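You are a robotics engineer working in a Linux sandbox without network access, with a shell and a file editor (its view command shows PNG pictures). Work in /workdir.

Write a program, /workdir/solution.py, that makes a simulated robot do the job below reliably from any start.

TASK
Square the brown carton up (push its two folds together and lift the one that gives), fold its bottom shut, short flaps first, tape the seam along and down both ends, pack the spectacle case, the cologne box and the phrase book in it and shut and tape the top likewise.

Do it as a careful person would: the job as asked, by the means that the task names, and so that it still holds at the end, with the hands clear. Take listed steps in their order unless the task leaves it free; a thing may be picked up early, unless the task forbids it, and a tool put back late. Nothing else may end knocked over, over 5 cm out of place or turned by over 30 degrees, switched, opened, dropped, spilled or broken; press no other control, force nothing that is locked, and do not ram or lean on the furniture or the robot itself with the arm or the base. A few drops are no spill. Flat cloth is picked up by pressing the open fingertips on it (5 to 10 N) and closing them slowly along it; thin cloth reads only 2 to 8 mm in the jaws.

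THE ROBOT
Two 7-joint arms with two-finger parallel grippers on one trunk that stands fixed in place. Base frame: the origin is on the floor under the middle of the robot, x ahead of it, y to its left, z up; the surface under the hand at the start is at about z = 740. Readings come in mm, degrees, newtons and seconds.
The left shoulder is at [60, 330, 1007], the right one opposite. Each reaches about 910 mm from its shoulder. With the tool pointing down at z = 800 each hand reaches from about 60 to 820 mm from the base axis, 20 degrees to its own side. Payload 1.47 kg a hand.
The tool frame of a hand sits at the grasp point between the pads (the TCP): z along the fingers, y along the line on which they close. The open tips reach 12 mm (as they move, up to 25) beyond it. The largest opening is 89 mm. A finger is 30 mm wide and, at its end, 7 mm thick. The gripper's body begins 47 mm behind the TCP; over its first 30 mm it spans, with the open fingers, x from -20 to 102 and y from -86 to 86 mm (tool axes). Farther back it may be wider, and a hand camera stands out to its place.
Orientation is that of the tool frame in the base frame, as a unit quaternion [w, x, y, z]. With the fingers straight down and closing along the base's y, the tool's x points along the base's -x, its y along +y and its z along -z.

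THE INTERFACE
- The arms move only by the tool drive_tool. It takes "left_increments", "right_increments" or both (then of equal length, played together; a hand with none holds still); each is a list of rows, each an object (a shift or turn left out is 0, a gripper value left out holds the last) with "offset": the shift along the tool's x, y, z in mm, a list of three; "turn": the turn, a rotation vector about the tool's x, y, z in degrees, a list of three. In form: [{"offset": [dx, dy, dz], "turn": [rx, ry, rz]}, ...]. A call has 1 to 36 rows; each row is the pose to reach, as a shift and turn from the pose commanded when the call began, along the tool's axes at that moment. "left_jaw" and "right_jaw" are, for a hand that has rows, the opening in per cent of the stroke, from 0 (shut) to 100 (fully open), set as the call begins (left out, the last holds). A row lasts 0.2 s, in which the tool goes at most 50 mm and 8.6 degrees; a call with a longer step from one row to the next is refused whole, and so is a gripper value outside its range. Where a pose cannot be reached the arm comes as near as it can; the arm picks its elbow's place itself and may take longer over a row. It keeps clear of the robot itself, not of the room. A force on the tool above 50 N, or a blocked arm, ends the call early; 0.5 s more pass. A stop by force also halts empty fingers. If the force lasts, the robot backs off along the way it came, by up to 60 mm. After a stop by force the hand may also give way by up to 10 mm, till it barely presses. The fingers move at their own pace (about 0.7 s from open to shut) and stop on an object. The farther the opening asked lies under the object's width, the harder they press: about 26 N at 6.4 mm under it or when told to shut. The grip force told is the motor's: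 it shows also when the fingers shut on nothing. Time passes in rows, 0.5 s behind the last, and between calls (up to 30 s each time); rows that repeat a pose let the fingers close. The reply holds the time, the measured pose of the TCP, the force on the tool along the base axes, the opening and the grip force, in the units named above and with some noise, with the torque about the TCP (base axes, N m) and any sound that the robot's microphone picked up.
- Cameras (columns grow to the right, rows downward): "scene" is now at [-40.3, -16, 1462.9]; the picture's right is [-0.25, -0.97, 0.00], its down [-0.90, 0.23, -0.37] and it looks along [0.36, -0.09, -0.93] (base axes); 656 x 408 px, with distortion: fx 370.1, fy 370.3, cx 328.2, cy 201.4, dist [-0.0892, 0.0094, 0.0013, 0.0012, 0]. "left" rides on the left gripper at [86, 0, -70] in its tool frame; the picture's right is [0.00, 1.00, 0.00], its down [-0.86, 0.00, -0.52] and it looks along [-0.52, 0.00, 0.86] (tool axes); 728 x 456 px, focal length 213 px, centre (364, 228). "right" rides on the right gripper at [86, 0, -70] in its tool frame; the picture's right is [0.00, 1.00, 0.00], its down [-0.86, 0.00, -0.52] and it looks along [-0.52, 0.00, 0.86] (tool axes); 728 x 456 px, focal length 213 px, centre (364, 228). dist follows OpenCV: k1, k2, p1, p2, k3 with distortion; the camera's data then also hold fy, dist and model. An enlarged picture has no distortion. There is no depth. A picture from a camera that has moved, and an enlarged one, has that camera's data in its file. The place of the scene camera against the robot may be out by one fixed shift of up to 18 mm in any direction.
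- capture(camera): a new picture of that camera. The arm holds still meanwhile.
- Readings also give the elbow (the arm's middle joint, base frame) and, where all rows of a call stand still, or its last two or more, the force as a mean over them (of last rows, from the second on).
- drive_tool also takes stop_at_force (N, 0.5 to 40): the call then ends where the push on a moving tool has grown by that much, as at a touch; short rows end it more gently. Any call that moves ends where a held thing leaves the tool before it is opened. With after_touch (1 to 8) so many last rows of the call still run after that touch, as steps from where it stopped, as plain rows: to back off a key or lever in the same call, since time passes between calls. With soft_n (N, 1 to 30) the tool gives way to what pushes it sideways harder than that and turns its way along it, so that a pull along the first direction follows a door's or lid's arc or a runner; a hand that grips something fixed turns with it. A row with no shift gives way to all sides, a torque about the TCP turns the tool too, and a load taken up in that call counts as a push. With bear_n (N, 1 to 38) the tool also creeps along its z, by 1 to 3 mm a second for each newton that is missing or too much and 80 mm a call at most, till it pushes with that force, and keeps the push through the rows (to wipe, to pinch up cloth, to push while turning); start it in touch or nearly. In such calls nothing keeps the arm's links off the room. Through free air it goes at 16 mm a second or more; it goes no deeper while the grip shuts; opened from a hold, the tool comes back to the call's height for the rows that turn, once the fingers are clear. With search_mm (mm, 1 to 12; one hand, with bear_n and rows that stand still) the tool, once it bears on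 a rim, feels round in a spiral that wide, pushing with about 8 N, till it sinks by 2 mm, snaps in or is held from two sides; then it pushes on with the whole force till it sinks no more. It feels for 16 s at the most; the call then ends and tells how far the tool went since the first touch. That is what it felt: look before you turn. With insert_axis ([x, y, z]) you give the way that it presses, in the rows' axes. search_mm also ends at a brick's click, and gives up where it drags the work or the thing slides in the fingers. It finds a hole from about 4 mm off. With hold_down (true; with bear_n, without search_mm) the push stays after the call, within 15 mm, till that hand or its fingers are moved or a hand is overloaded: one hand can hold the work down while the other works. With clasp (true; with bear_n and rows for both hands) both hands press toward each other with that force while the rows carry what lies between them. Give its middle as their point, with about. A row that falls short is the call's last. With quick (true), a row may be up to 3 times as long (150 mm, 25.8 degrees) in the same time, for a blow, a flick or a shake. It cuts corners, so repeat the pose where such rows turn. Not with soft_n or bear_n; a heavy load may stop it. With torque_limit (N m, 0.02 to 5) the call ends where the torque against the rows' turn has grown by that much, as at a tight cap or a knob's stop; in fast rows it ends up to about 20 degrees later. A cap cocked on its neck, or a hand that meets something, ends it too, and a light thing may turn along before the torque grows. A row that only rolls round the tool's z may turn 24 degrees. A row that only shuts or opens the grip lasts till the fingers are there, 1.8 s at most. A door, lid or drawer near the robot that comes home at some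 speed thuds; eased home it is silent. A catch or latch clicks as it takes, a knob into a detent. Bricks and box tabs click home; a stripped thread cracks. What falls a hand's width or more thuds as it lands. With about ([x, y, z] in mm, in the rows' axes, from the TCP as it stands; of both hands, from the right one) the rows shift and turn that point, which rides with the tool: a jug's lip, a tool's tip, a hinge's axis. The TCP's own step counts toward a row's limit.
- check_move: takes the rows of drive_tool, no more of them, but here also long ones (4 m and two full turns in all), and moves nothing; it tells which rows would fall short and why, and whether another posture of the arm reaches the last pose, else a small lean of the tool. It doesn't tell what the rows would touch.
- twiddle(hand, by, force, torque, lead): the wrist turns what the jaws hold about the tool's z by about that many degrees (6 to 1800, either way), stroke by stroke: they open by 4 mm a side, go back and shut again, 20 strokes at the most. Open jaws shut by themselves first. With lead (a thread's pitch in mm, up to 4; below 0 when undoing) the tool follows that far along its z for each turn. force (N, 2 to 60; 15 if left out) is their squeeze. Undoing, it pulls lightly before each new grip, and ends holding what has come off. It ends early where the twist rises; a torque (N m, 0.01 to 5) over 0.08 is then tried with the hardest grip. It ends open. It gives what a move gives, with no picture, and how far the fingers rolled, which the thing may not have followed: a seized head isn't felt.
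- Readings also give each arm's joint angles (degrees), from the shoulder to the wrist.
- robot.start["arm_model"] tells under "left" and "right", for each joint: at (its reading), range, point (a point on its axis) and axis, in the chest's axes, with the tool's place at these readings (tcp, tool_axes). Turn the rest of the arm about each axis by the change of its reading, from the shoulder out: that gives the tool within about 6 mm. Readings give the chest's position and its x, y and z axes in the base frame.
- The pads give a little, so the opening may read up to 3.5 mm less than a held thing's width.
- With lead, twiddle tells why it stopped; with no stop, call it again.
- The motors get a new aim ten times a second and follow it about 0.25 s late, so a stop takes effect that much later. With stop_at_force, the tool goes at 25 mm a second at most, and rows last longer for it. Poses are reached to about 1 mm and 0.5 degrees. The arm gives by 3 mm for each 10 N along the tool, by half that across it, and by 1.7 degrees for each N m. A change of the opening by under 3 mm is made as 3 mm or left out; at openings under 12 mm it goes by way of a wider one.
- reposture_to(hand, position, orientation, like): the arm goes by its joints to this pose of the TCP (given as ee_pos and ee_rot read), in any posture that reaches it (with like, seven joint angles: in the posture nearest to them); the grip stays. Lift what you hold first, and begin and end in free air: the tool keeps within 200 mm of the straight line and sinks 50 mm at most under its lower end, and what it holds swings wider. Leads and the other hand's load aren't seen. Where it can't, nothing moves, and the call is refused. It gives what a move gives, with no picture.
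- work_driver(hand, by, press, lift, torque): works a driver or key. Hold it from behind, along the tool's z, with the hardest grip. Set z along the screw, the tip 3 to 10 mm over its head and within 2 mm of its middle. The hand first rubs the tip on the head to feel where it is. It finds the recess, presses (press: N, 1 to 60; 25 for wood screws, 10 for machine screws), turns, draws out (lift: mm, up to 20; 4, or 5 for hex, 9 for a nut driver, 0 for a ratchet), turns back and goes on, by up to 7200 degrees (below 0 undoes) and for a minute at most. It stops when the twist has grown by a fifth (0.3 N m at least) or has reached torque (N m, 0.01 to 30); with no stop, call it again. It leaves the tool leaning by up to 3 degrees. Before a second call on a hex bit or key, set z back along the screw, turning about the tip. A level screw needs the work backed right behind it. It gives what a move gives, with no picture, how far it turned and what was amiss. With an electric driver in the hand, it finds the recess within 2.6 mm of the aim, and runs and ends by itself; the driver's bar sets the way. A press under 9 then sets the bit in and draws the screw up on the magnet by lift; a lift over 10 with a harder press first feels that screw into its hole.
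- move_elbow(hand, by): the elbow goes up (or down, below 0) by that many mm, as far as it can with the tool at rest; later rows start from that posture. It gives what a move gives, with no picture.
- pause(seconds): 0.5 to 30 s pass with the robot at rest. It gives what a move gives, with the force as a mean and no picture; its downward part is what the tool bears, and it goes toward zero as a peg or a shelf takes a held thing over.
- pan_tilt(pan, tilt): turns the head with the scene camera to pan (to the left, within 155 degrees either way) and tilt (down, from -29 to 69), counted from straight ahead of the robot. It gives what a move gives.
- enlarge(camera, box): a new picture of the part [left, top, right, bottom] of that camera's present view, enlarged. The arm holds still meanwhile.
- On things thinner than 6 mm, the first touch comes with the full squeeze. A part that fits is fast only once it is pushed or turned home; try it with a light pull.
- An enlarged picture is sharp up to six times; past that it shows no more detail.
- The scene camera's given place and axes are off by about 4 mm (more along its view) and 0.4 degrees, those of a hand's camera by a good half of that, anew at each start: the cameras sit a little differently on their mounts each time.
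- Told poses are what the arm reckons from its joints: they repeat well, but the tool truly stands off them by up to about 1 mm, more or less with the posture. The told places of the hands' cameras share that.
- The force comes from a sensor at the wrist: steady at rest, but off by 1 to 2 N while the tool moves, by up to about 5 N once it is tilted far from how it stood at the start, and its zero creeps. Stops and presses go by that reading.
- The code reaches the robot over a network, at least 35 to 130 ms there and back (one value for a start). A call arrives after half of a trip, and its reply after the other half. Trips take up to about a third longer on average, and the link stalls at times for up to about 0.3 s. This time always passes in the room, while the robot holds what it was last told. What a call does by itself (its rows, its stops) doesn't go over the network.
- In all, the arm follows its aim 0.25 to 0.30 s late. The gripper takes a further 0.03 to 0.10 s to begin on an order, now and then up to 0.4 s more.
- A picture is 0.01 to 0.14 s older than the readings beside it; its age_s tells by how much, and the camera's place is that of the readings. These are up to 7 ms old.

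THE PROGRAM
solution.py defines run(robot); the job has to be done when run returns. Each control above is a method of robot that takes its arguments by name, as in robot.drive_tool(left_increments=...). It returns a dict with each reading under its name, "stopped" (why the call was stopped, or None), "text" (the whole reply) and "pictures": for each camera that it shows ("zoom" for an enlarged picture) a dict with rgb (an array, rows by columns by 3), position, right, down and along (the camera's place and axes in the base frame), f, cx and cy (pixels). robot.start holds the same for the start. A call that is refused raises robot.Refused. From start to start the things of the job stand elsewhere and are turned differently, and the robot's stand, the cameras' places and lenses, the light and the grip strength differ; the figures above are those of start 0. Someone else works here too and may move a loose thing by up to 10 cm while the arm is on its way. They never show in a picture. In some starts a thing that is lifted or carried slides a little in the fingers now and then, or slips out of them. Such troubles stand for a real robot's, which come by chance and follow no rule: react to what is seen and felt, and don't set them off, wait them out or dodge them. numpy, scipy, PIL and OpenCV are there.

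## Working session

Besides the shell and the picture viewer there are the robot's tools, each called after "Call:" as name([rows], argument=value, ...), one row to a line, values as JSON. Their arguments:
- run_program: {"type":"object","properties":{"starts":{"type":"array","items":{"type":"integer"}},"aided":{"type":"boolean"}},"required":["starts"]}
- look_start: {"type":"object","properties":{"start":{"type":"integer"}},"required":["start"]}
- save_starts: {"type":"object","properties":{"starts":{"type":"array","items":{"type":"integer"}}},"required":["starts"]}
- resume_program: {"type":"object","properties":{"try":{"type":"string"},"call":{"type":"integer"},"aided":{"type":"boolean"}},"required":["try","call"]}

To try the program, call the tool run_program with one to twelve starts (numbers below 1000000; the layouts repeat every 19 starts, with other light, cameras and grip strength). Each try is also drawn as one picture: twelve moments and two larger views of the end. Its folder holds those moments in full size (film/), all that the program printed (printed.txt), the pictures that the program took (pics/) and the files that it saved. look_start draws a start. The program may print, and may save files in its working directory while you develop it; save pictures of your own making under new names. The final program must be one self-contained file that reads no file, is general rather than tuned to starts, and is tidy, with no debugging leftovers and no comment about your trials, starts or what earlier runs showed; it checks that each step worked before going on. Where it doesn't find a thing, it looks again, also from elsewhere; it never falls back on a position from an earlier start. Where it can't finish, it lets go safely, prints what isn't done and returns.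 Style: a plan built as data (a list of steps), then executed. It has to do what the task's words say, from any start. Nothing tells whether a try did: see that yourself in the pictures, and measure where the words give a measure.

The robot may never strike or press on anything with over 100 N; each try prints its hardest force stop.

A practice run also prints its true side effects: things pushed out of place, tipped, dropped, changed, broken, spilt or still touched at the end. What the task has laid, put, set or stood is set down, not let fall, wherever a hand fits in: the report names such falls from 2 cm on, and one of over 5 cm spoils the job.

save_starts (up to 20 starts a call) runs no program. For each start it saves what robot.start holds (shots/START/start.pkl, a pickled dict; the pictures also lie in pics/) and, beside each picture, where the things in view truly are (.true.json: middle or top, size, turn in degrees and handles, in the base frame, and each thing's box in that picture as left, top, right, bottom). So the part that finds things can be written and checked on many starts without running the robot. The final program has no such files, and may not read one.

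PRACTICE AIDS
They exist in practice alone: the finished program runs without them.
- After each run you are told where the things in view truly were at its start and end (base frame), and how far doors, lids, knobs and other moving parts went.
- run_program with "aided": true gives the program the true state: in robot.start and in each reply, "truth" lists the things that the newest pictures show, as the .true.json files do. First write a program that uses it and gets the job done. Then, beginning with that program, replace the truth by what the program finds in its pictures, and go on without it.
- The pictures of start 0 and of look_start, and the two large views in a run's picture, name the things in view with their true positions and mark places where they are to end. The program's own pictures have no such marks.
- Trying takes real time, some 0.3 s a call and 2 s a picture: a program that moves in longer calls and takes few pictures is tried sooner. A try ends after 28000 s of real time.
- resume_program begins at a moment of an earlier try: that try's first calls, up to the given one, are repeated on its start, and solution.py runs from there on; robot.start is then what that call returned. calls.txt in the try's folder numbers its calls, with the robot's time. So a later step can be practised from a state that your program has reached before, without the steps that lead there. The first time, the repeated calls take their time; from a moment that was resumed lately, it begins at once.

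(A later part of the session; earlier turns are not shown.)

```bash
cd /workdir; cat src/3_shapes.py src/4_eyes.py
```

```text
# ------------------------------------------------------------------ the things

HALF_LENGTH, HALF_WIDTH, HALF_BOARD = 107.0, 72.0, 1.75
SHORT_HINGE, SHORT_FLAP, LONG_HINGE, LONG_FLAP = 44.0, 66.0, 48.0, 70.0
LONG_PANEL, SHORT_PANEL = 210.0, 140.0
# Height of the walls' middle in each attitude, and of the floor inside.
LYING, BOTTOM_UP, TOP_UP, FLOOR = 73.0, 119.0, 50.0, 8.0
ROLLER = 12.0
GUN, OVERTURNED = 'tape gun', 'overturned tape gun'


class Item(NamedTuple):
    colour: str
    size: tuple      # length, width, height
    coloured: float  # how far its colour reaches down its sides
    depth: float     # how far the fingertips reach down its sides
    seat: tuple      # its place along the carton and its height there
    hand_at: float   # the hand's place along the carton, where its camera clears the flaps


ITEMS = {
    'spectacle case': Item('red', (150, 54, 34), 30, 13, (0, FLOOR), 22),
    'cologne box': Item('blue', (100, 56, 36), 34, 24, (46, FLOOR + 34), 30),
    'phrase book': Item('green', (84, 58, 26), 2, 19, (-53, FLOOR + 34), -34),
}


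def carton_faces(roll, corner=87.0, bottom=(90, 90), top=(0, 0)):
    """Walls and flaps, rolled from bottom up; a pair gives how far the short and the long flaps are folded."""
    c, s = cos_sin(corner)
    long = (LONG_PANEL / 2 + 3.7 * s) * Y
    short = (SHORT_PANEL / 2 + 3.7 * s) * vec(s, -c, 0)
    faces = []
    for side in (1, -1):
        for kind, (middle, half, hinge, flap) in enumerate([(long, short, SHORT_HINGE, SHORT_FLAP),
                                                            (short, long, LONG_HINGE, LONG_FLAP)]):
            edge = side * middle + np.outer([1, -1], half)
            inward = -side * unit(middle - half * (middle @ half) / (half @ half))
            faces.append([edge + hinge * Z, edge - hinge * Z])
            for up, angles in ((Z, bottom), (-Z, top)):
                c, s = cos_sin(angles[kind])
                root = edge + np.outer([-4, 4], unit(half)) + (hinge + HALF_BOARD * abs(s)) * up
                faces.append([root, root + (flap + HALF_BOARD * s) * (c * up + s * inward)])
    faces = np.reshape(faces, (-1, 4, 3)) @ turn(Y, roll).T
    return faces + (4 * cos_sin(corner)[0] ** 2 - faces[..., 2].min()) * Z


def gun_disc(radius, heights):
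    return np.array([vec(-105.3 + radius * c, 60.3 + radius * s, z)
                     for c, s in map(cos_sin, range(0, 360, 15)) for z in heights])


# The gun's frame lies under its roller, x pointing away from the handle.
GUN_HUB, GUN_HANDLE = gun_disc(36.7, [54]), block((-294, -164), (23.8, 43.8), (15, 44))
GUN_OUTLINE = [np.vstack([gun_disc(54, [0, 56]), block((-14, 14), (-14, 28), (0, 58))]), GUN_HANDLE]
# Overturned, its side plate hides all that is red but the handle's end and a sliver of the hub.
GUN_ON_BACK = Pose(68 * Z, turn(Y, -4) @ turn(X, 180))
GUN_UNCOVERED = [np.minimum(GUN_HANDLE, (-181, 99, 99)), np.array([p for p in gun_disc(36.7, [4]) if p[1] > 76])]


class Shape(NamedTuple):
    colour: str
    parts: Callable        # its convex parts, given how far its springy crease is off the usual angle
    yaws: range = range(-30, 31, 15)


def item_shape(item):
    length, width, height = item.size
    box = block((-length / 2, length / 2), (-width / 2, width / 2), (height - item.coloured, height))
    return Shape(item.colour, lambda bend: [box], range(0, 180, 30))


SHAPES = {
    'flat': Shape('card', lambda bend: carton_faces(-90, 2, (0, 0))),
    'tube': Shape('card', lambda bend: carton_faces(-90, 74 + bend, (0, 0))),
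    'upended': Shape('card', lambda bend: carton_faces(0, bottom=(0, 0))),
    'bottom folded': Shape('card', lambda bend: carton_faces(0, bottom=(95, 52 + bend))),
    'bottom taped': Shape('card', lambda bend: carton_faces(0)),
    'on its side': Shape('card', lambda bend: carton_faces(90)),
    'open': Shape('card', lambda bend: carton_faces(180)),
    'flared': Shape('card', lambda bend: carton_faces(180, top=(0, bend - 43))),
    'top folded': Shape('card', lambda bend: carton_faces(180, top=(88, 52 + bend))),
    'top taped': Shape('card', lambda bend: carton_faces(180, top=(90, 90))),
    GUN: Shape('red', lambda bend: [GUN_HUB, GUN_HANDLE], range(0, 360, 20)),
    OVERTURNED: Shape('red', lambda bend: [GUN_ON_BACK.place(part) for part in GUN_UNCOVERED], range(0, 360, 20)),
    **{name: item_shape(item) for name, item in ITEMS.items()},
}


def outline(name, pose=STILL):
    """The convex parts of a whole thing."""
    if name == OVERTURNED:
        return outline(GUN, pose @ GUN_ON_BACK)
    return [pose.place(part) for part in (GUN_OUTLINE if name == GUN else SHAPES[name].parts(0))]


def top_of(name):
    body = outline(name)[0]
    return vec(*body.mean(0)[:2], body[:, 2].max())


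def rim(name):
    """Points all round a thing, a little above the table."""
    edges = [np.linspace(part, np.roll(part, shift, 0), 5) for part in outline(name) for shift in (2, 4)]
    return np.vstack([edge.reshape(-1, 3) for edge in edges]) * (X + Y) + 10 * Z


class Room(NamedTuple):
    """The table's edges, and the foot and left end of what leans behind the things; a shelf may stand at the left."""
    front: float
    left: float
    back: float
    back_left: float

    def height(self, points, margin):
        """The height of the furniture under points that are to keep a margin from the shelf."""
        x, y = points[..., 0], points[..., 1]
        behind = np.clip(1.7 * (x - self.back) * (y < self.back_left + margin), 0, 275)
        return TABLE + np.where((x > self.front + 395 - margin) & (y > self.left + 25 - margin), 340, behind)



# ------------------------------------------------------------------ seeing

# Colours as log(R / G) and log(G / B), counted from the table's; glossy things look paler under a sheen.
COLOURS = {'grey': [(0, 0)], 'card': [(0.24, 0.38)], 'tape': [(0.5, 0.85)], 'red': [(0.8, 0.02), (0.45, -0.04)],
           'blue': [(-0.33, -0.42), (-0.15, -0.21)], 'green': [(-0.38, 0.3), (-0.22, 0.16)]}
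HEAD_POSES = [(-22, 56), (-22, 68), (0, 54), (-45, 54)]
ROUGH_FIT, GOOD_FIT, SURE_FIT = 0.3, 0.24, 0.09


class View:
    """A picture, free of distortion, with each pixel's distance from the known colours."""

    def __init__(self, picture, hidden, offset=0):
        rgb, f = np.asarray(picture['rgb'], np.uint8), picture['f']
        self.camera = Pose(vec(*picture['position']) + offset,
                           np.column_stack([picture['right'], picture['down'], picture['along']]))
        self.f, self.centre = f, vec(picture['cx'], picture['cy'])
        if picture.get('dist') is not None:
            self.f = 0.92 * f
            given, ideal = (np.array([[fx, 0, self.centre[0]], [0, fy, self.centre[1]], Z])
                            for fx, fy in ((f, picture.get('fy', f)), (self.f, self.f)))
            rgb = cv2.undistort(rgb, given, np.array(picture['dist'], float), None, ideal)
        rgb = cv2.GaussianBlur(rgb.astype(np.float32), (0, 0), 0.7)
        self.light = rgb.max(2)
        self.trust = np.clip((self.light - 16) / 16, 0, 1)
        self.hide(hidden)
        tint = -np.diff(np.log(rgb + 4), axis=2)
        bright = tint[self.light * self.trust > 50]
        if len(bright) > 500:
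            plain = np.linalg.norm(bright - np.percentile(bright, 25, 0), axis=1) < 0.15
            tint -= np.median(bright[plain] if plain.any() else bright, 0)
        self.distance = {name: np.min([cv2.magnitude(tint[..., 0] - a, tint[..., 1] - b) for a, b in shades], 0)
                         for name, shades in COLOURS.items()}

    def depth(self, points):
        return (points - self.camera.p) @ self.camera.R[:, 2]

    def project(self, points):
        local = (points - self.camera.p) @ self.camera.R
        return self.centre + self.f * local[..., :2] / np.maximum(local[..., 2:], 10)

    def on_level(self, pixels, z):
        rays = np.column_stack([(pixels - self.centre) / self.f, np.ones(len(pixels))]) @ self.camera.R.T
        return self.camera.p + rays * (z - self.camera.p[2]) / np.minimum(rays[:, 2:], -1e-3)

    def sample(self, image, points):
        """Values of an image at a grid of points in the base frame; nothing where they are out of view."""
        return cv2.remap(image, self.project(points).astype(np.float32), None, cv2.INTER_LINEAR)

    def mask(self, bodies):
        mask = np.zeros(self.light.shape, np.uint8)
        for body in bodies:
            cv2.fillConvexPoly(mask, cv2.convexHull(np.int32(16 * self.project(body))), 1, shift=4)
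        return mask

    def hide(self, bodies):
        self.trust[self.mask([body for body in bodies if self.depth(body).min() > 15]) > 0] = 0

    def shows_whole(self, name, pose):
        """Whether no coloured part of a thing in this pose would be hidden."""
        return all(self.sample(self.trust, pose.place(part)[None]).mean() > 0.6 for part in SHAPES[name].parts(0))

    def evidence(self, colour):
        """1 where a pixel has the colour, -1 where it has another, 0 where it says nothing."""
        other = np.min([distance for name, distance in self.distance.items() if name != colour], 0)
        evidence = np.clip((other - self.distance[colour]) / 0.2, -1, 1) * self.trust
        if colour == 'card':
            # Tape and packed things lie within the carton's outline.
            evidence[(evidence < 0) & (other < self.distance['grey'])] = 0
        return evidence


class Sighting(NamedTuple):
    pose: Pose
    bend: float
    misfit: float    # the share of the shape and its surroundings that looks otherwise


class Overlay:
    """Lays a shape over the patches of its colour. A state is four numbers, the last one a small deviation."""

    def __init__(self, name, views, pose_of):
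        self.shape, self.views, self.pose_of = SHAPES[name], views, pose_of
        self.sharp = [view.evidence(self.shape.colour) for view in views]
        self.soft = [cv2.GaussianBlur(evidence, (0, 0), 2) for evidence in self.sharp]

    def masks(self, state):
        pose = self.pose_of(*state)
        bodies = [pose.place(part) for part in self.shape.parts(np.clip(state[3], -25, 25))]
        return [view.mask(bodies) for view in self.views]

    def cost(self, state):
        return 0.02 * state[3] ** 2 - sum(cv2.mean(evidence, mask)[0] * cv2.countNonZero(mask)
                                          for evidence, mask in zip(self.soft, self.masks(state)))

    def settle(self, state, *sizes):
        for size in sizes:
            simplex = np.vstack([state, state + size * np.diag([1, 1, 0.6, 1])])
            state = minimize(self.cost, state, method='Nelder-Mead',
                             options={'initial_simplex': simplex, 'xatol': size / 25, 'fatol': np.inf, 'maxfev': 250}).x
        return state

    def misfit(self, state):
        agrees = differs = area = 0
        for evidence, mask in zip(self.sharp, self.masks(state)):
            core, near, far = (operation(mask, np.ones((size, size), np.uint8)) > 0
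                               for operation, size in ((cv2.erode, 3), (cv2.dilate, 5), (cv2.dilate, 15)))
            agrees += np.maximum(evidence[core], 0).sum()
            differs += np.maximum(-evidence[core], 0).sum() + np.maximum(evidence[far & ~near], 0).sum()
            area += core.sum()
        return 1.0 if agrees < max(100, 0.2 * area) else (differs + 0.02 * area) / (agrees + differs)

    def sighting(self, state):
        return Sighting(self.pose_of(*state), state[3], self.misfit(state))


def find(name, views, guess, reach):
    """The best match for a thing that stands as the guess does, within reach of it."""
    shape = SHAPES[name]
    middle = np.mean([part.mean(0) for part in shape.parts(0)][:None if shape.colour == 'card' else 1], 0)
    expected = guess.place(middle)

    def pose_of(x, y, yaw, _):
        return Pose(vec(x, y, guess.p[2]), turn(Z, yaw)) @ STILL.moved(-middle * (X + Y))

    def seeds(places):
        return [min((vec(*place[:2], guess.yaw + yaw, 0) for yaw in shape.yaws), key=overlay.cost) for place in places]

    overlay = Overlay(name, views, pose_of)
    starts = sorted(seeds(expected + block((0, -60, 60), (0, -60, 60), [0])), key=overlay.cost)[:3]
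    for view, evidence in zip(views, overlay.soft):
        _, _, stats, centres = cv2.connectedComponentsWithStats(np.uint8(evidence > 0.3))
        largest = [i for i in 1 + np.argsort(-stats[1:, cv2.CC_STAT_AREA])[:6] if stats[i, cv2.CC_STAT_AREA] > 60]
        starts += seeds(p for p in view.on_level(centres[largest], expected[2]) if np.linalg.norm(p - expected) < reach)
    states = [state for state in (overlay.settle(start, 16) for start in starts)
              if np.linalg.norm(state[:2] - expected[:2]) < reach]
    if not states:
        return Sighting(guess, 0.0, 1.0)
    patch = min(states, key=overlay.misfit)[:2]
    state = min((state for state in states if np.linalg.norm(state[:2] - patch) < 40), key=overlay.cost)
    if name not in (GUN, OVERTURNED):
        state[2] = guess.yaw + (state[2] - guess.yaw + 90) % 180 - 90
    return overlay.sighting(overlay.settle(state, 6, 2))


def search(name, view, guess, reach):
    """How doubtful the best match in a wide view is, and its pose; what is partly hidden may be something else."""
    pose, _, misfit = find(name, [view], guess, reach)
    return misfit + 0.12 * (not view.shows_whole(name, pose)), pose


def find_in_hand(name, view, tool, grip):
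    """The best match for a thing that was gripped so, and may have slid between the pads."""
    overlay = Overlay(name, [view], lambda x, z, angle, y: tool @ Pose(vec(x, y, z), turn(Y, angle)) @ grip.inverse())
    states = [overlay.settle(vec(0, 0, angle, 0), 8, 4, 1.5) for angle in (-20, 0, 20)]
    return overlay.sighting(min(states, key=overlay.cost))


def find_room(view, flat, things):
    """The table's front and left edges, and the foot of whatever stands behind the things."""
    bodies = [part for name, pose in {**things, 'flat': flat}.items() for part in outline(name, pose)]
    rightmost, leftmost = np.percentile(np.vstack(bodies)[:, 1], (0, 100))
    bare = np.uint8(view.trust > 0) & ~cv2.dilate(view.mask(bodies), np.ones((9, 9), np.uint8))

    def grid(xs, ys):
        return np.stack(np.broadcast_arrays(xs[:, None], ys, TABLE), 2)

    def edge(places, points):
        """Going outward, the first steep fall in brightness."""
        light = np.ma.array(view.sample(view.light, points), mask=view.sample(bare, points) == 0)
        fall = np.ma.median(light[:-2] - light[2:], 1).filled(0)
        return places[1 + np.argmax(fall >= 0.6 * fall.max())]

    xs = np.arange(flat.p[0], 120, -3)
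    front = edge(xs, grid(xs, np.arange(rightmost, leftmost, 10)))
    ys = leftmost - 30 + np.arange(0, 300, 3)
    left = edge(ys, grid(front + np.arange(20, 330, 10), ys).swapaxes(0, 1))
    beyond = grid(np.arange(flat.p[0] + 190, 1000, 3), np.arange(-650, left - 30, 3))
    printed = cv2.erode(view.sample(bare & (view.evidence('card') > 0.5), beyond), np.ones((3, 3), np.uint8))
    if not printed.any():
        return Room(front, left, flat.p[0] + 120, left)
    return Room(front, left, beyond[printed > 0][:, 0].min() - 70, beyond[printed > 0][:, 1].max() + 28)


def shows_tape(view, carton, points):
    """Whether each of these points of the carton has more of the tape's tint than the card on both sides of it."""
    across = carton.place(points[:, None] + np.outer([-12, -6, 6, 12, -52, -42, 42, 52], X))
    tint = view.sample(view.distance['card'] - view.distance['tape'], across)
    return np.all(np.median(tint[:, :4], 1) - np.median(tint[:, 4:], 1) > 0.25)


def area_inside(view, carton, colour):
    """Square millimetres of a colour that show through the mouth of the open carton."""
    mouth = carton.place(block((-HALF_WIDTH, HALF_WIDTH), (-HALF_LENGTH, HALF_LENGTH), [TOP_UP + SHORT_HINGE]))
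    if view.depth(mouth).min() < 15:
        return 0.0
    pixel = view.depth(carton.p + TOP_UP * Z) / view.f
    return np.sum(view.evidence(colour)[view.mask([mouth]) > 0] > 0.5) * pixel ** 2


class Eyes:
    def __init__(self, hands):
        self.hands = hands
        self.offsets = dict.fromkeys(['scene', *SIDE], np.zeros(3))    # of the cameras from their told places

    def view(self, camera, hidden=()):
        picture = self.hands.call('capture', camera=camera)['pictures'][camera]
        return View(picture, [*self.hands.outlines(), *hidden], self.offsets[camera])

    def look(self, cameras):
        """Views in which the arms and their load say nothing."""
        load = self.hands.load
        held = outline(load.name, self.hands.pose(load.hand) @ (load.grip.tool @ load.slid).inverse()) if load else []
        return [self.view(camera, held) for camera in cameras]

    def load_in_hand(self):
        """The load's pose in the tool's frame, or None."""
        load = self.hands.load
        if not load.grip.firm:
            return None
        tool = self.hands.pose(load.hand)
        sighting = find_in_hand(load.name, self.view(load.hand), tool, load.grip.tool)
        return tool.inverse() @ sighting.pose if sighting.misfit < ROUGH_FIT else None

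    def watch_load(self):
        """Notes how far the load has slid, and gives that as a distance and an angle."""
        load, seen = self.hands.load, self.load_in_hand()
        if seen:
            load.slid = load.first_seen @ seen.inverse()
        return STILL.gap(load.slid)
```

```bash
cd /workdir; cat src/5_poses.py; sed -n 1,260p src/6_job.py
```

```text
# ------------------------------------------------------------------ hand poses in the carton's frame

DOWN = axes(-Z, X)
FOLD_OPENING, CLASP_OPENING = 44.5, 44.5


def from_end(hand, elevation):
    """Pointing at the carton from the hand's own end, the camera on top."""
    c, s = cos_sin(elevation)
    return axes(-(c * SIDE[hand] * Y + s * Z), Z)


def leaning(hand, lean):
    """Pointing down and a little inward, the camera on the outside."""
    return turn(X, -SIDE[hand] * lean) @ axes(-Z, SIDE[hand] * Y)


ASLANT = turn(Z, 46) @ from_end('left', 32)


def on_folds(hand, long_slope, short_slope, gap=0.0):
    """Fingers' edges on a fold of the flat carton, whose lower panels rise at these slopes."""
    side, panel, slope, other = ((1, LONG_PANEL, long_slope, short_slope) if hand == 'left' else
                                 (-1, SHORT_PANEL, short_slope, long_slope))
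    c, s = cos_sin(slope)
    bulge = 2.4 * cos_sin((long_slope + short_slope) / 2)[1] + gap
    fold = vec(0, (SHORT_PANEL - LONG_PANEL) / 2 + side * (panel * c + bulge), 4 + panel * s)
    R = leaning(hand, max(0, other - 60))
    return fingertips(fold + min(11, fold[2] - 2) * R[:, 2], R, FOLD_OPENING, -FINGER_HALF_WIDTH)


def on_end_wall(hand, height, roll, gap=0.0):
    """Fingertips on an end wall, rolled about the carton's long axis."""
    rolled = turn(Y, roll)
    point = height * Z + rolled @ vec(0, SIDE[hand] * (HALF_LENGTH + HALF_BOARD + gap), 20)
    return fingertips(point, rolled @ from_end(hand, 50), CLASP_OPENING, FINGER_HALF_WIDTH)


def on_flap(hinge, way, angle, radius, R, opening=0.0):
    """A fingertip behind a flap that is tilted by an angle toward a way."""
    c, s = cos_sin(angle)
    normal = s * Z - c * way
    thickness = FINGER_THICKNESS / 2 if opening else FINGER_THICKNESS
    stand_off = HALF_BOARD + FINGER_HALF_WIDTH * abs(normal @ R[:, 0]) + thickness * abs(normal @ R[:, 1])
    return fingertips(hinge + radius * (c * Z + s * way) + stand_off * normal, R, opening)


def on_short_bottom_flap(hand, angle):
    way = -SIDE[hand] * Y
    return on_flap((BOTTOM_UP + SHORT_HINGE) * Z - HALF_LENGTH * way, way, angle, 45, leaning(hand, 17))


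def on_long_bottom_flap(hand, angle):
    """The left hand folds the near flap, the right the far one."""
    way = SIDE[hand] * X
    hinge = vec(0, -5 * SIDE[hand], BOTTOM_UP + LONG_HINGE) - HALF_WIDTH * way
    return on_flap(hinge, way, angle, 52, leaning(hand, 35))


def on_short_top_flap(hand, angle):
    """The right hand is open, so that its second finger comes down on the left flap."""
    hinge = vec(0, SIDE[hand] * HALF_LENGTH, TOP_UP + SHORT_HINGE)
    if hand == 'left':
        return on_flap(hinge - 15 * X, -Y, angle, 42, from_end(hand, 35))
    spread = (STROKE + FINGER_THICKNESS) / 2
    radius = np.interp(angle, [55, 78], [45, HALF_LENGTH - spread])
    return on_flap(hinge + 33 * X, Y, angle, radius, DOWN, STROKE).moved(spread * Y)


def on_long_top_flap(hand, angle):
    """As at the bottom; while it still leans outward, the flap is pushed by its edge."""
    R, along = (turn(Z, 45) @ leaning(hand, 40), 20) if hand == 'left' else (from_end(hand, 45), -30)
    way = SIDE[hand] * X
    pose = on_flap(vec(0, along, TOP_UP + LONG_HINGE) - HALF_WIDTH * way, way, max(angle, 0), 52, R)
    c, s = cos_sin(min(angle, 0))
    return pose.moved(LONG_FLAP * (s * way + (c - 1) * Z))


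def inside_long_flap(hand, angle):
    way = -SIDE[hand] * X
    return on_flap(vec(0, 12 * SIDE[hand], TOP_UP + LONG_HINGE) + HALF_WIDTH * way, way, angle, 55, from_end(hand, 55))


def astride_seam(top, along):
    return fingertips(vec(0, along, top), ASLANT, STROKE, -FINGER_HALF_WIDTH)


def facing_end(hand, top):
    """The camera sees an end wall and the top."""
    return fingertips(vec(0, 200 * SIDE[hand], top + 110), leaning(hand, 32), STROKE)


def grips_for(item):
    """The grips on an item, and the tool's pose when the item is on its seat in the carton."""
    _, width, height = item.size
    camera = -math.copysign(1, item.hand_at)
    tool = fingertips(vec(camera * (item.hand_at - item.seat[0]), 0, height - item.depth), DOWN, width)
    grips = [Grip(turned(Z, yaw) @ tool, turned(Z, yaw) @ tool.moved(vec(-45, 0, 110)), width, width + 18, width - 7)
             for yaw in (0, 180)]
    return grips, Pose(vec(0, *item.seat), turn(Z, 90 * camera)) @ tool


def touches(name, thing):
    """Ways of setting the shut fingers on top of a thing that lies so, as grips."""
    tools = [fingertips(top_of(name), turn(Z, heading - thing.yaw) @ turn(Y, -lean) @ DOWN, 0, -FINGER_HALF_WIDTH)
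             for heading in range(-90, 91, 45) for lean in (0, 35)]
    return [Grip(tool, tool @ STILL.moved(-110 * Z), 0, 0, 0) for tool in tools]


GRIP_IN_GUN = Pose(vec(-197, 33.8, 31.5), axes(X - Z, X + Z))
TAPING_GRIP = Grip(GRIP_IN_GUN, GRIP_IN_GUN.moved(130 * Z), 22, 62, 0)
GRIP_AT_ROLLER = GRIP_IN_GUN.moved(-28.5 * Z)
# The roller's place along the carton when it touches an end wall, and how far down that wall it goes.
AT_WALL, TAIL = HALF_LENGTH + HALF_BOARD + ROLLER, 44.0


def tail_grips(name):
    """Grips on the handle's very end, about which the gun swings down when it is lifted."""
    tail = vec(-266, 33.8 if name == GUN else -33.8, 3)
    tools = [fingertips(tail, turn(Z, yaw) @ DOWN, 20) for yaw in (0, 180)]
    return [Grip(tool, tool.moved(vec(90, 0, 170)), 22, 50, 0, firm=False) for tool in tools]


def laying_out(slope, upright):
    """Holding the tail of the gun, which stands aslant on its nose; upright is the tool's orientation once it lies."""
    tail = Pose(ROLLER * X, turn(Y, slope)).place(vec(-278, 33.8, 24))
    return fingertips(tail, turn(Y, -min(60, 1.2 * slope)) @ upright, 20)


def by_the_far_side(first, last):
    """A way between two upright tool poses on which the camera swings round where the wrist has its range."""
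    return [first, Pose((first.p + last.p) / 2, turn(Z, (first.yaw + last.yaw) / 2) @ DOWN), last]


def carrying_gun(along, height):
    """The gun half way between lying and taping."""
    return Pose(vec(130, along, height), turn(Y, 45)) @ GRIP_AT_ROLLER


def taping(along, height, lean, push=np.zeros(3)):
    """Tool pose that has the roller at a place over the seam, and bears on it with a push."""
    c, s = cos_sin(lean)
    tool = Pose(vec(0, along, height), axes(X, s * Y - c * Z)) @ GRIP_AT_ROLLER
    lever = (vec(0, along, height) - tool.p) / 1000
    give = 0.2 * push + 1000 * np.cross(math.radians(1.7) * np.cross(lever, push), lever)
    return tool.moved(give)


# ------------------------------------------------------------------ the steps

# Where both arms work on the carton at ease.
SQUARING_PLACE, WORKPLACE, PACKING_PLACE = vec(418, -260), vec(378, -250), vec(378, -210)


def choose_site(things, room, needs, easiest, leeway):
    """Where to work: in easy reach of both arms, and with the other things off the rectangles needs(site)."""
    others = np.vstack([pose.place(rim(name)) for name, pose in things.items()])

    def site_fault(site):
        x, y, _ = site.p
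        clear = min(clearance(others, pose, np.outer([1, -1], [*half, 1000])) for pose, half in needs(site))
        off = np.abs(site.p[:2] - easiest) / leeway
        return (fault(clear, 45) + fault(room.back - x - 118, 45) + fault(x - room.front - 55, 45)
                + np.sum(off ** 4 + 0.02 * off ** 2))

    return min((on_table(x, y) for x in range(330, 461, 10) for y in range(-400, -79, 10)), key=site_fault)


class Job:
    def __init__(self, robot):
        self.hands = Hands(robot)
        self.eyes = Eyes(self.hands)
        self.room = Room(200.0, 120.0, 550.0, 120.0)
        self.carton, self.shape = on_table(450, MIDLINE), 'flat'
        self.things = dict.fromkeys([GUN, *ITEMS], self.carton)    # where the loose things were last seen
        self.site = self.carton                                    # where the carton was set down
        self.places = {}                                           # where things that were taken up came from

    # -- getting about and finding things

    def enter(self, ways, openings):
        """Brings hands to the first poses of their ways, by way of the travel height."""
        self.hands.begin(ways, self.room)
        self.hands.move({hand: way[0] for hand, way in ways.items()}, 45, openings=openings)

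    def park(self, *which):
        self.hands.withdraw()
        for hand in which:
            rest = Pose(vec(230, 540 * SIDE[hand], TRAVEL_HEIGHT), DOWN)
            if self.hands.aim[hand].gap(rest)[0] > 10:
                self.enter({hand: [rest]}, {})

    def overhead_view(self, hand):
        lookout = Pose(vec(470, MIDLINE + 230 * SIDE[hand], TRAVEL_HEIGHT), turn(Y, -30) @ DOWN)
        self.enter({hand: [lookout]}, {hand: STROKE})
        return self.eyes.view(hand)

    def viewpoints(self):
        """Views of the table from the head, and then from high over each half."""
        self.park(*SIDE)
        for pan, tilt in HEAD_POSES:
            self.hands.call('pan_tilt', pan=pan, tilt=tilt)
            yield self.eyes.view('scene')
        yield from map(self.overhead_view, SIDE)

    def look_around(self):
        """Finds the carton and the loose things anew, roughly; gives those that are nowhere to be seen."""
        guesses = {self.shape: (self.carton, 400), **{name: (pose, 800) for name, pose in self.things.items()}}
        doubts = dict.fromkeys(guesses, ROUGH_FIT)
        poses = {name: pose for name, (pose, _) in guesses.items()}
        for view in self.viewpoints():
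            for name in [name for name in guesses if doubts[name] > SURE_FIT]:
                doubt, pose = search(name, view, *guesses[name])
                if doubt < doubts[name]:
                    doubts[name], poses[name] = doubt, pose
            if max(doubts.values()) <= SURE_FIT:
                break
        self.carton, self.things = poses.pop(self.shape), poses
        return [name for name in doubts if doubts[name] == ROUGH_FIT]

    def align_head(self):
        """Works out how far the head's camera is off its told place, from things that a hand's camera sees too."""
        self.look_around()
        view, rough = self.overhead_view('left'), self.things
        errors = [find(name, [view], rough[name], 50).pose.p - rough[name].p for name in ITEMS]
        self.eyes.offsets['scene'] = self.eyes.offsets['scene'] + np.median(errors, 0)

    def survey(self):
        unseen = self.look_around()
        require(not unseen, 'nowhere to be seen: ' + ', '.join(unseen))
        self.room = find_room(next(self.viewpoints()), self.carton, self.things)

    def home_in(self, name, guess, hover):
        """Keeps hands at hover(pose) till their cameras find the thing where they are aimed."""
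        for _ in range(4):
            sighting = find(name, self.eyes.look(hover(guess)), guess, 140)
            require(sighting.misfit < ROUGH_FIT, f'"{name}" is not where it was seen')
            self.hands.move(hover(sighting.pose))
            distance, angle = guess.gap(sighting.pose)
            if sighting.misfit < GOOD_FIT and distance < 15 and angle < 6:
                return sighting.pose
            guess = sighting.pose
        raise Trouble(f'no steady sight of "{name}"')

    # -- moving by the carton's frame

    def in_base(self, local, carton=None):
        """Ways in the base frame from poses or ways in the carton's, making up for a load that has slid."""
        return {hand: [(carton or self.carton) @ pose @ self.hands.slid(hand) for pose in as_way(way)]
                for hand, way in local.items()}

    def follow(self, local, step=35, **options):
        return self.hands.move(self.in_base(local), step, **options)

    def feel_way(self, local):
        self.hands.feel_way(self.in_base(local))

    def aim_at_carton(self, hover):
        self.carton = self.home_in(self.shape, self.carton, partial(self.in_base, hover))

    def approach_carton(self, local, openings, height=90):
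        """Takes the hands over the first of their poses in the carton's frame, and looks."""
        hover = {hand: way[0].moved(height * Z) for hand, way in local.items()}
        self.enter(self.in_base({hand: [hover[hand]] + way for hand, way in local.items()}), openings)
        self.aim_at_carton(hover)
        self.hands.tare(*SIDE)

    def carry_carton(self, frames, step, **options):
        """Moves the carton's frame through poses, both hands riding with it."""
        grips = {hand: self.carton.inverse() @ self.hands.aim[hand] for hand in SIDE}
        rows = fill_in([[self.carton] + frames], step, 3)[0]
        touched = self.hands.move({hand: [frame @ grip for frame in rows] for hand, grip in grips.items()}, **options)
        self.carton = frames[-1]
        return touched

    def inward(self):
        return {hand: -side * self.carton.R[:, 1] for hand, side in SIDE.items()}

    # -- checks

    def inspect(self, shape):
        """Views of both ends of the carton, which may have got a new shape."""
        top = max(np.vstack(outline(name))[:, 2].max() for name in (self.shape, shape))
        self.enter(self.in_base({hand: facing_end(hand, top) for hand in SIDE}), dict.fromkeys(SIDE, STROKE))
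        return self.eyes.look(SIDE)

    def has_become(self, shape):
        """Whether the carton shows this shape rather than its former one."""
        views = self.inspect(shape)
        former, new = (find(name, views, self.carton, 140) for name in (self.shape, shape))
        if new.misfit > min(former.misfit, GOOD_FIT):
            return False
        self.carton, self.shape = new.pose, shape
        return True

    def is_taped(self, shape, middle):
        """Whether tape shows all along the seam and down both ends."""
        views, top = self.inspect(shape), middle + LONG_HINGE + HALF_BOARD
        carton = find(shape, views, self.carton, 140).pose
        half = np.array([vec(0, along, top) for along in range(0, 97, 16)]
                        + [vec(0, HALF_LENGTH + HALF_BOARD, top - down) for down in (15, 35)])
        if not all(shows_tape(view, carton, half * vec(1, side, 1)) for view, side in zip(views, SIDE.values())):
            return False
        self.carton, self.shape = carton, shape
        return True

    def is_packed(self, name):
        item = ITEMS[name]
        area = max(area_inside(view, self.carton, item.colour) for view in self.eyes.look(['scene', *SIDE]))
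        note('area', area / (item.size[0] * item.size[1]))
        if area < 0.15 * item.size[0] * item.size[1]:
            return False
        del self.things[name]
        return True

    # -- the carton's body

    def slide_flat(self):
        """Slides the flat carton to where both folds and all later steps have room."""
        hands = self.hands
        goal = choose_site(self.things, self.room, lambda site: [(site, (40, 215))] + [
            (self.carton.toward(site, part), (118, 175)) for part in (0.25, 0.5, 0.75, 1)], SQUARING_PLACE, (60, 150))
        rest = {hand: fingertips(vec(0, 130 * side, 14), from_end(hand, 65), FOLD_OPENING, -FINGER_HALF_WIDTH)
                for hand, side in SIDE.items()}
        self.approach_carton({hand: [pose, self.carton.inverse() @ goal @ pose] for hand, pose in rest.items()},
                             dict.fromkeys(SIDE, FOLD_OPENING), 130)
        self.feel_way({hand: pose.moved(4 * Z) for hand, pose in rest.items()})
        hands.press(dict.fromkeys(SIDE, -Z), 8, 3.5)
        self.carry_carton([goal], 8)
        hands.shift(dict.fromkeys(SIDE, 130 * Z), 15)
        self.aim_at_carton({hand: pose.moved(130 * Z) for hand, pose in rest.items()})
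        require(np.all(np.less(self.carton.gap(goal), (30, 8))), 'it did not come along')

    def square_up(self):
        """Pushes the folds together, lifts the left one and bends the creases past square."""
        hands = self.hands

        def folds(*slopes):
            pairs = np.vstack([np.linspace(first, last, 9)[1:] for first, last in zip(slopes, slopes[1:])])
            return {hand: [on_folds(hand, *pair) for pair in pairs] for hand in SIDE}

        beside = {hand: on_folds(hand, 0, 0, 9) for hand in SIDE}
        whole = folds((0, 0), (63, 63), (8, 72))
        self.approach_carton({hand: [beside[hand]] + whole[hand] for hand in SIDE},
                             dict.fromkeys(SIDE, FOLD_OPENING), 110)
        self.feel_way({hand: pose.moved(8 * Z) for hand, pose in beside.items()})
        self.follow(beside, 3)
        hands.press(self.inward(), 22, 3.3)
        off_middle = np.mean([(self.carton.inverse() @ hands.pose(hand)).p[1] - beside[hand].p[1] for hand in SIDE])
        self.carton = self.carton @ STILL.moved(off_middle * Y)
        hands.shift({'left': 36 * Z + 2 * self.inward()['left']}, 2)
        self.follow(folds((13, 2), (25, 8)), 6)
        self.follow(folds((25, 8), (45, 45), (63, 63)), 10)
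        hands.wait(15)
        self.follow(folds((63, 63), (45, 41), (8, 72)), 10)
        hands.shift({hand: -25 * way for hand, way in self.inward().items()}, 3)
        self.carton = self.carton @ STILL.moved(52 * Y)

    def roll(self, before, after, easiest, half_turn=45):
        """Clasps the end walls and gives the carton a quarter turn away from the robot, on its way to a free site."""
        hands = self.hands
        aloft, gap = 160.0 if half_turn else after + 10, 32 if self.shape == 'tube' else 18
        site = choose_site(self.things, self.room, lambda site: [(site, (118, 135))], easiest, (40, 65))
        to_site = self.carton.inverse() @ site
        self.approach_carton({hand: [on_end_wall(hand, before, -half_turn, gap)]
                              + [to_site @ on_end_wall(hand, aloft, roll) for roll in sweep(-half_turn, half_turn, 15)]
                              + [to_site @ on_end_wall(hand, after, half_turn, 18)] for hand in SIDE},
                             dict.fromkeys(SIDE, CLASP_OPENING), 130)
        self.feel_way({hand: on_end_wall(hand, before, -half_turn, gap) for hand in SIDE})
        self.follow({hand: on_end_wall(hand, before, -half_turn, -2) for hand in SIDE}, 3)
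        hands.press(self.inward(), 12, 2.5)
        try:
            self.carry_carton([self.carton.moved(min(20, aloft - before) * Z), site.moved((aloft - before) * Z)], 10)
            self.carton = self.carton.moved(before * Z)
            self.carry_carton([self.carton @ turned(Y, 2 * half_turn)], 10)
            require(all(hands.force(hand) @ way < -4 for hand, way in self.inward().items()), 'the carton slipped out')
            hands.shift(dict.fromkeys(SIDE, (after + 9 - aloft) * Z), 10)
        finally:
            self.carton = self.site = site
            lowest = min(hands.aim[hand].p[2] for hand in SIDE)
            hands.shift(dict.fromkeys(SIDE, min(TABLE + 35 - lowest, -20) * Z), 1.5, stop_at_force=3)
            hands.shift({hand: -20 * way for hand, way in self.inward().items()}, 4)

    # -- the flaps

    def shut_bottom(self):
        """Folds opposite flaps together; the short ones go far in, so that they stay down."""
        hands = self.hands

        def arcs(on_flap, first, last):
            return {hand: [on_flap(hand, angle) for angle in sweep(first, last, 7)] for hand in SIDE}

        short, long = arcs(on_short_bottom_flap, -22, 150), arcs(on_long_bottom_flap, -22, 86)
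        across = {hand: [on_short_bottom_flap(hand, 70).moved(100 * Z), long[hand][0].moved(60 * Z), long[hand][0]]
                  for hand in SIDE}
        self.approach_carton({hand: short[hand] + across[hand] + long[hand] for hand in SIDE},
                             dict.fromkeys(SIDE, 0))
        self.feel_way({hand: way[0] for hand, way in short.items()})
        self.follow(short)
        peek(self, 'short')
        hands.press({hand: -way for hand, way in self.inward().items()}, 9, 2)
        peek(self, 'spread')
        self.follow(arcs(on_short_bottom_flap, 150, 70))
        self.follow(across, 20)
        peek(self, 'across')
        require(not self.follow(long, stop_at_force=16), 'the long flaps are blocked')
        peek(self, 'long')
```

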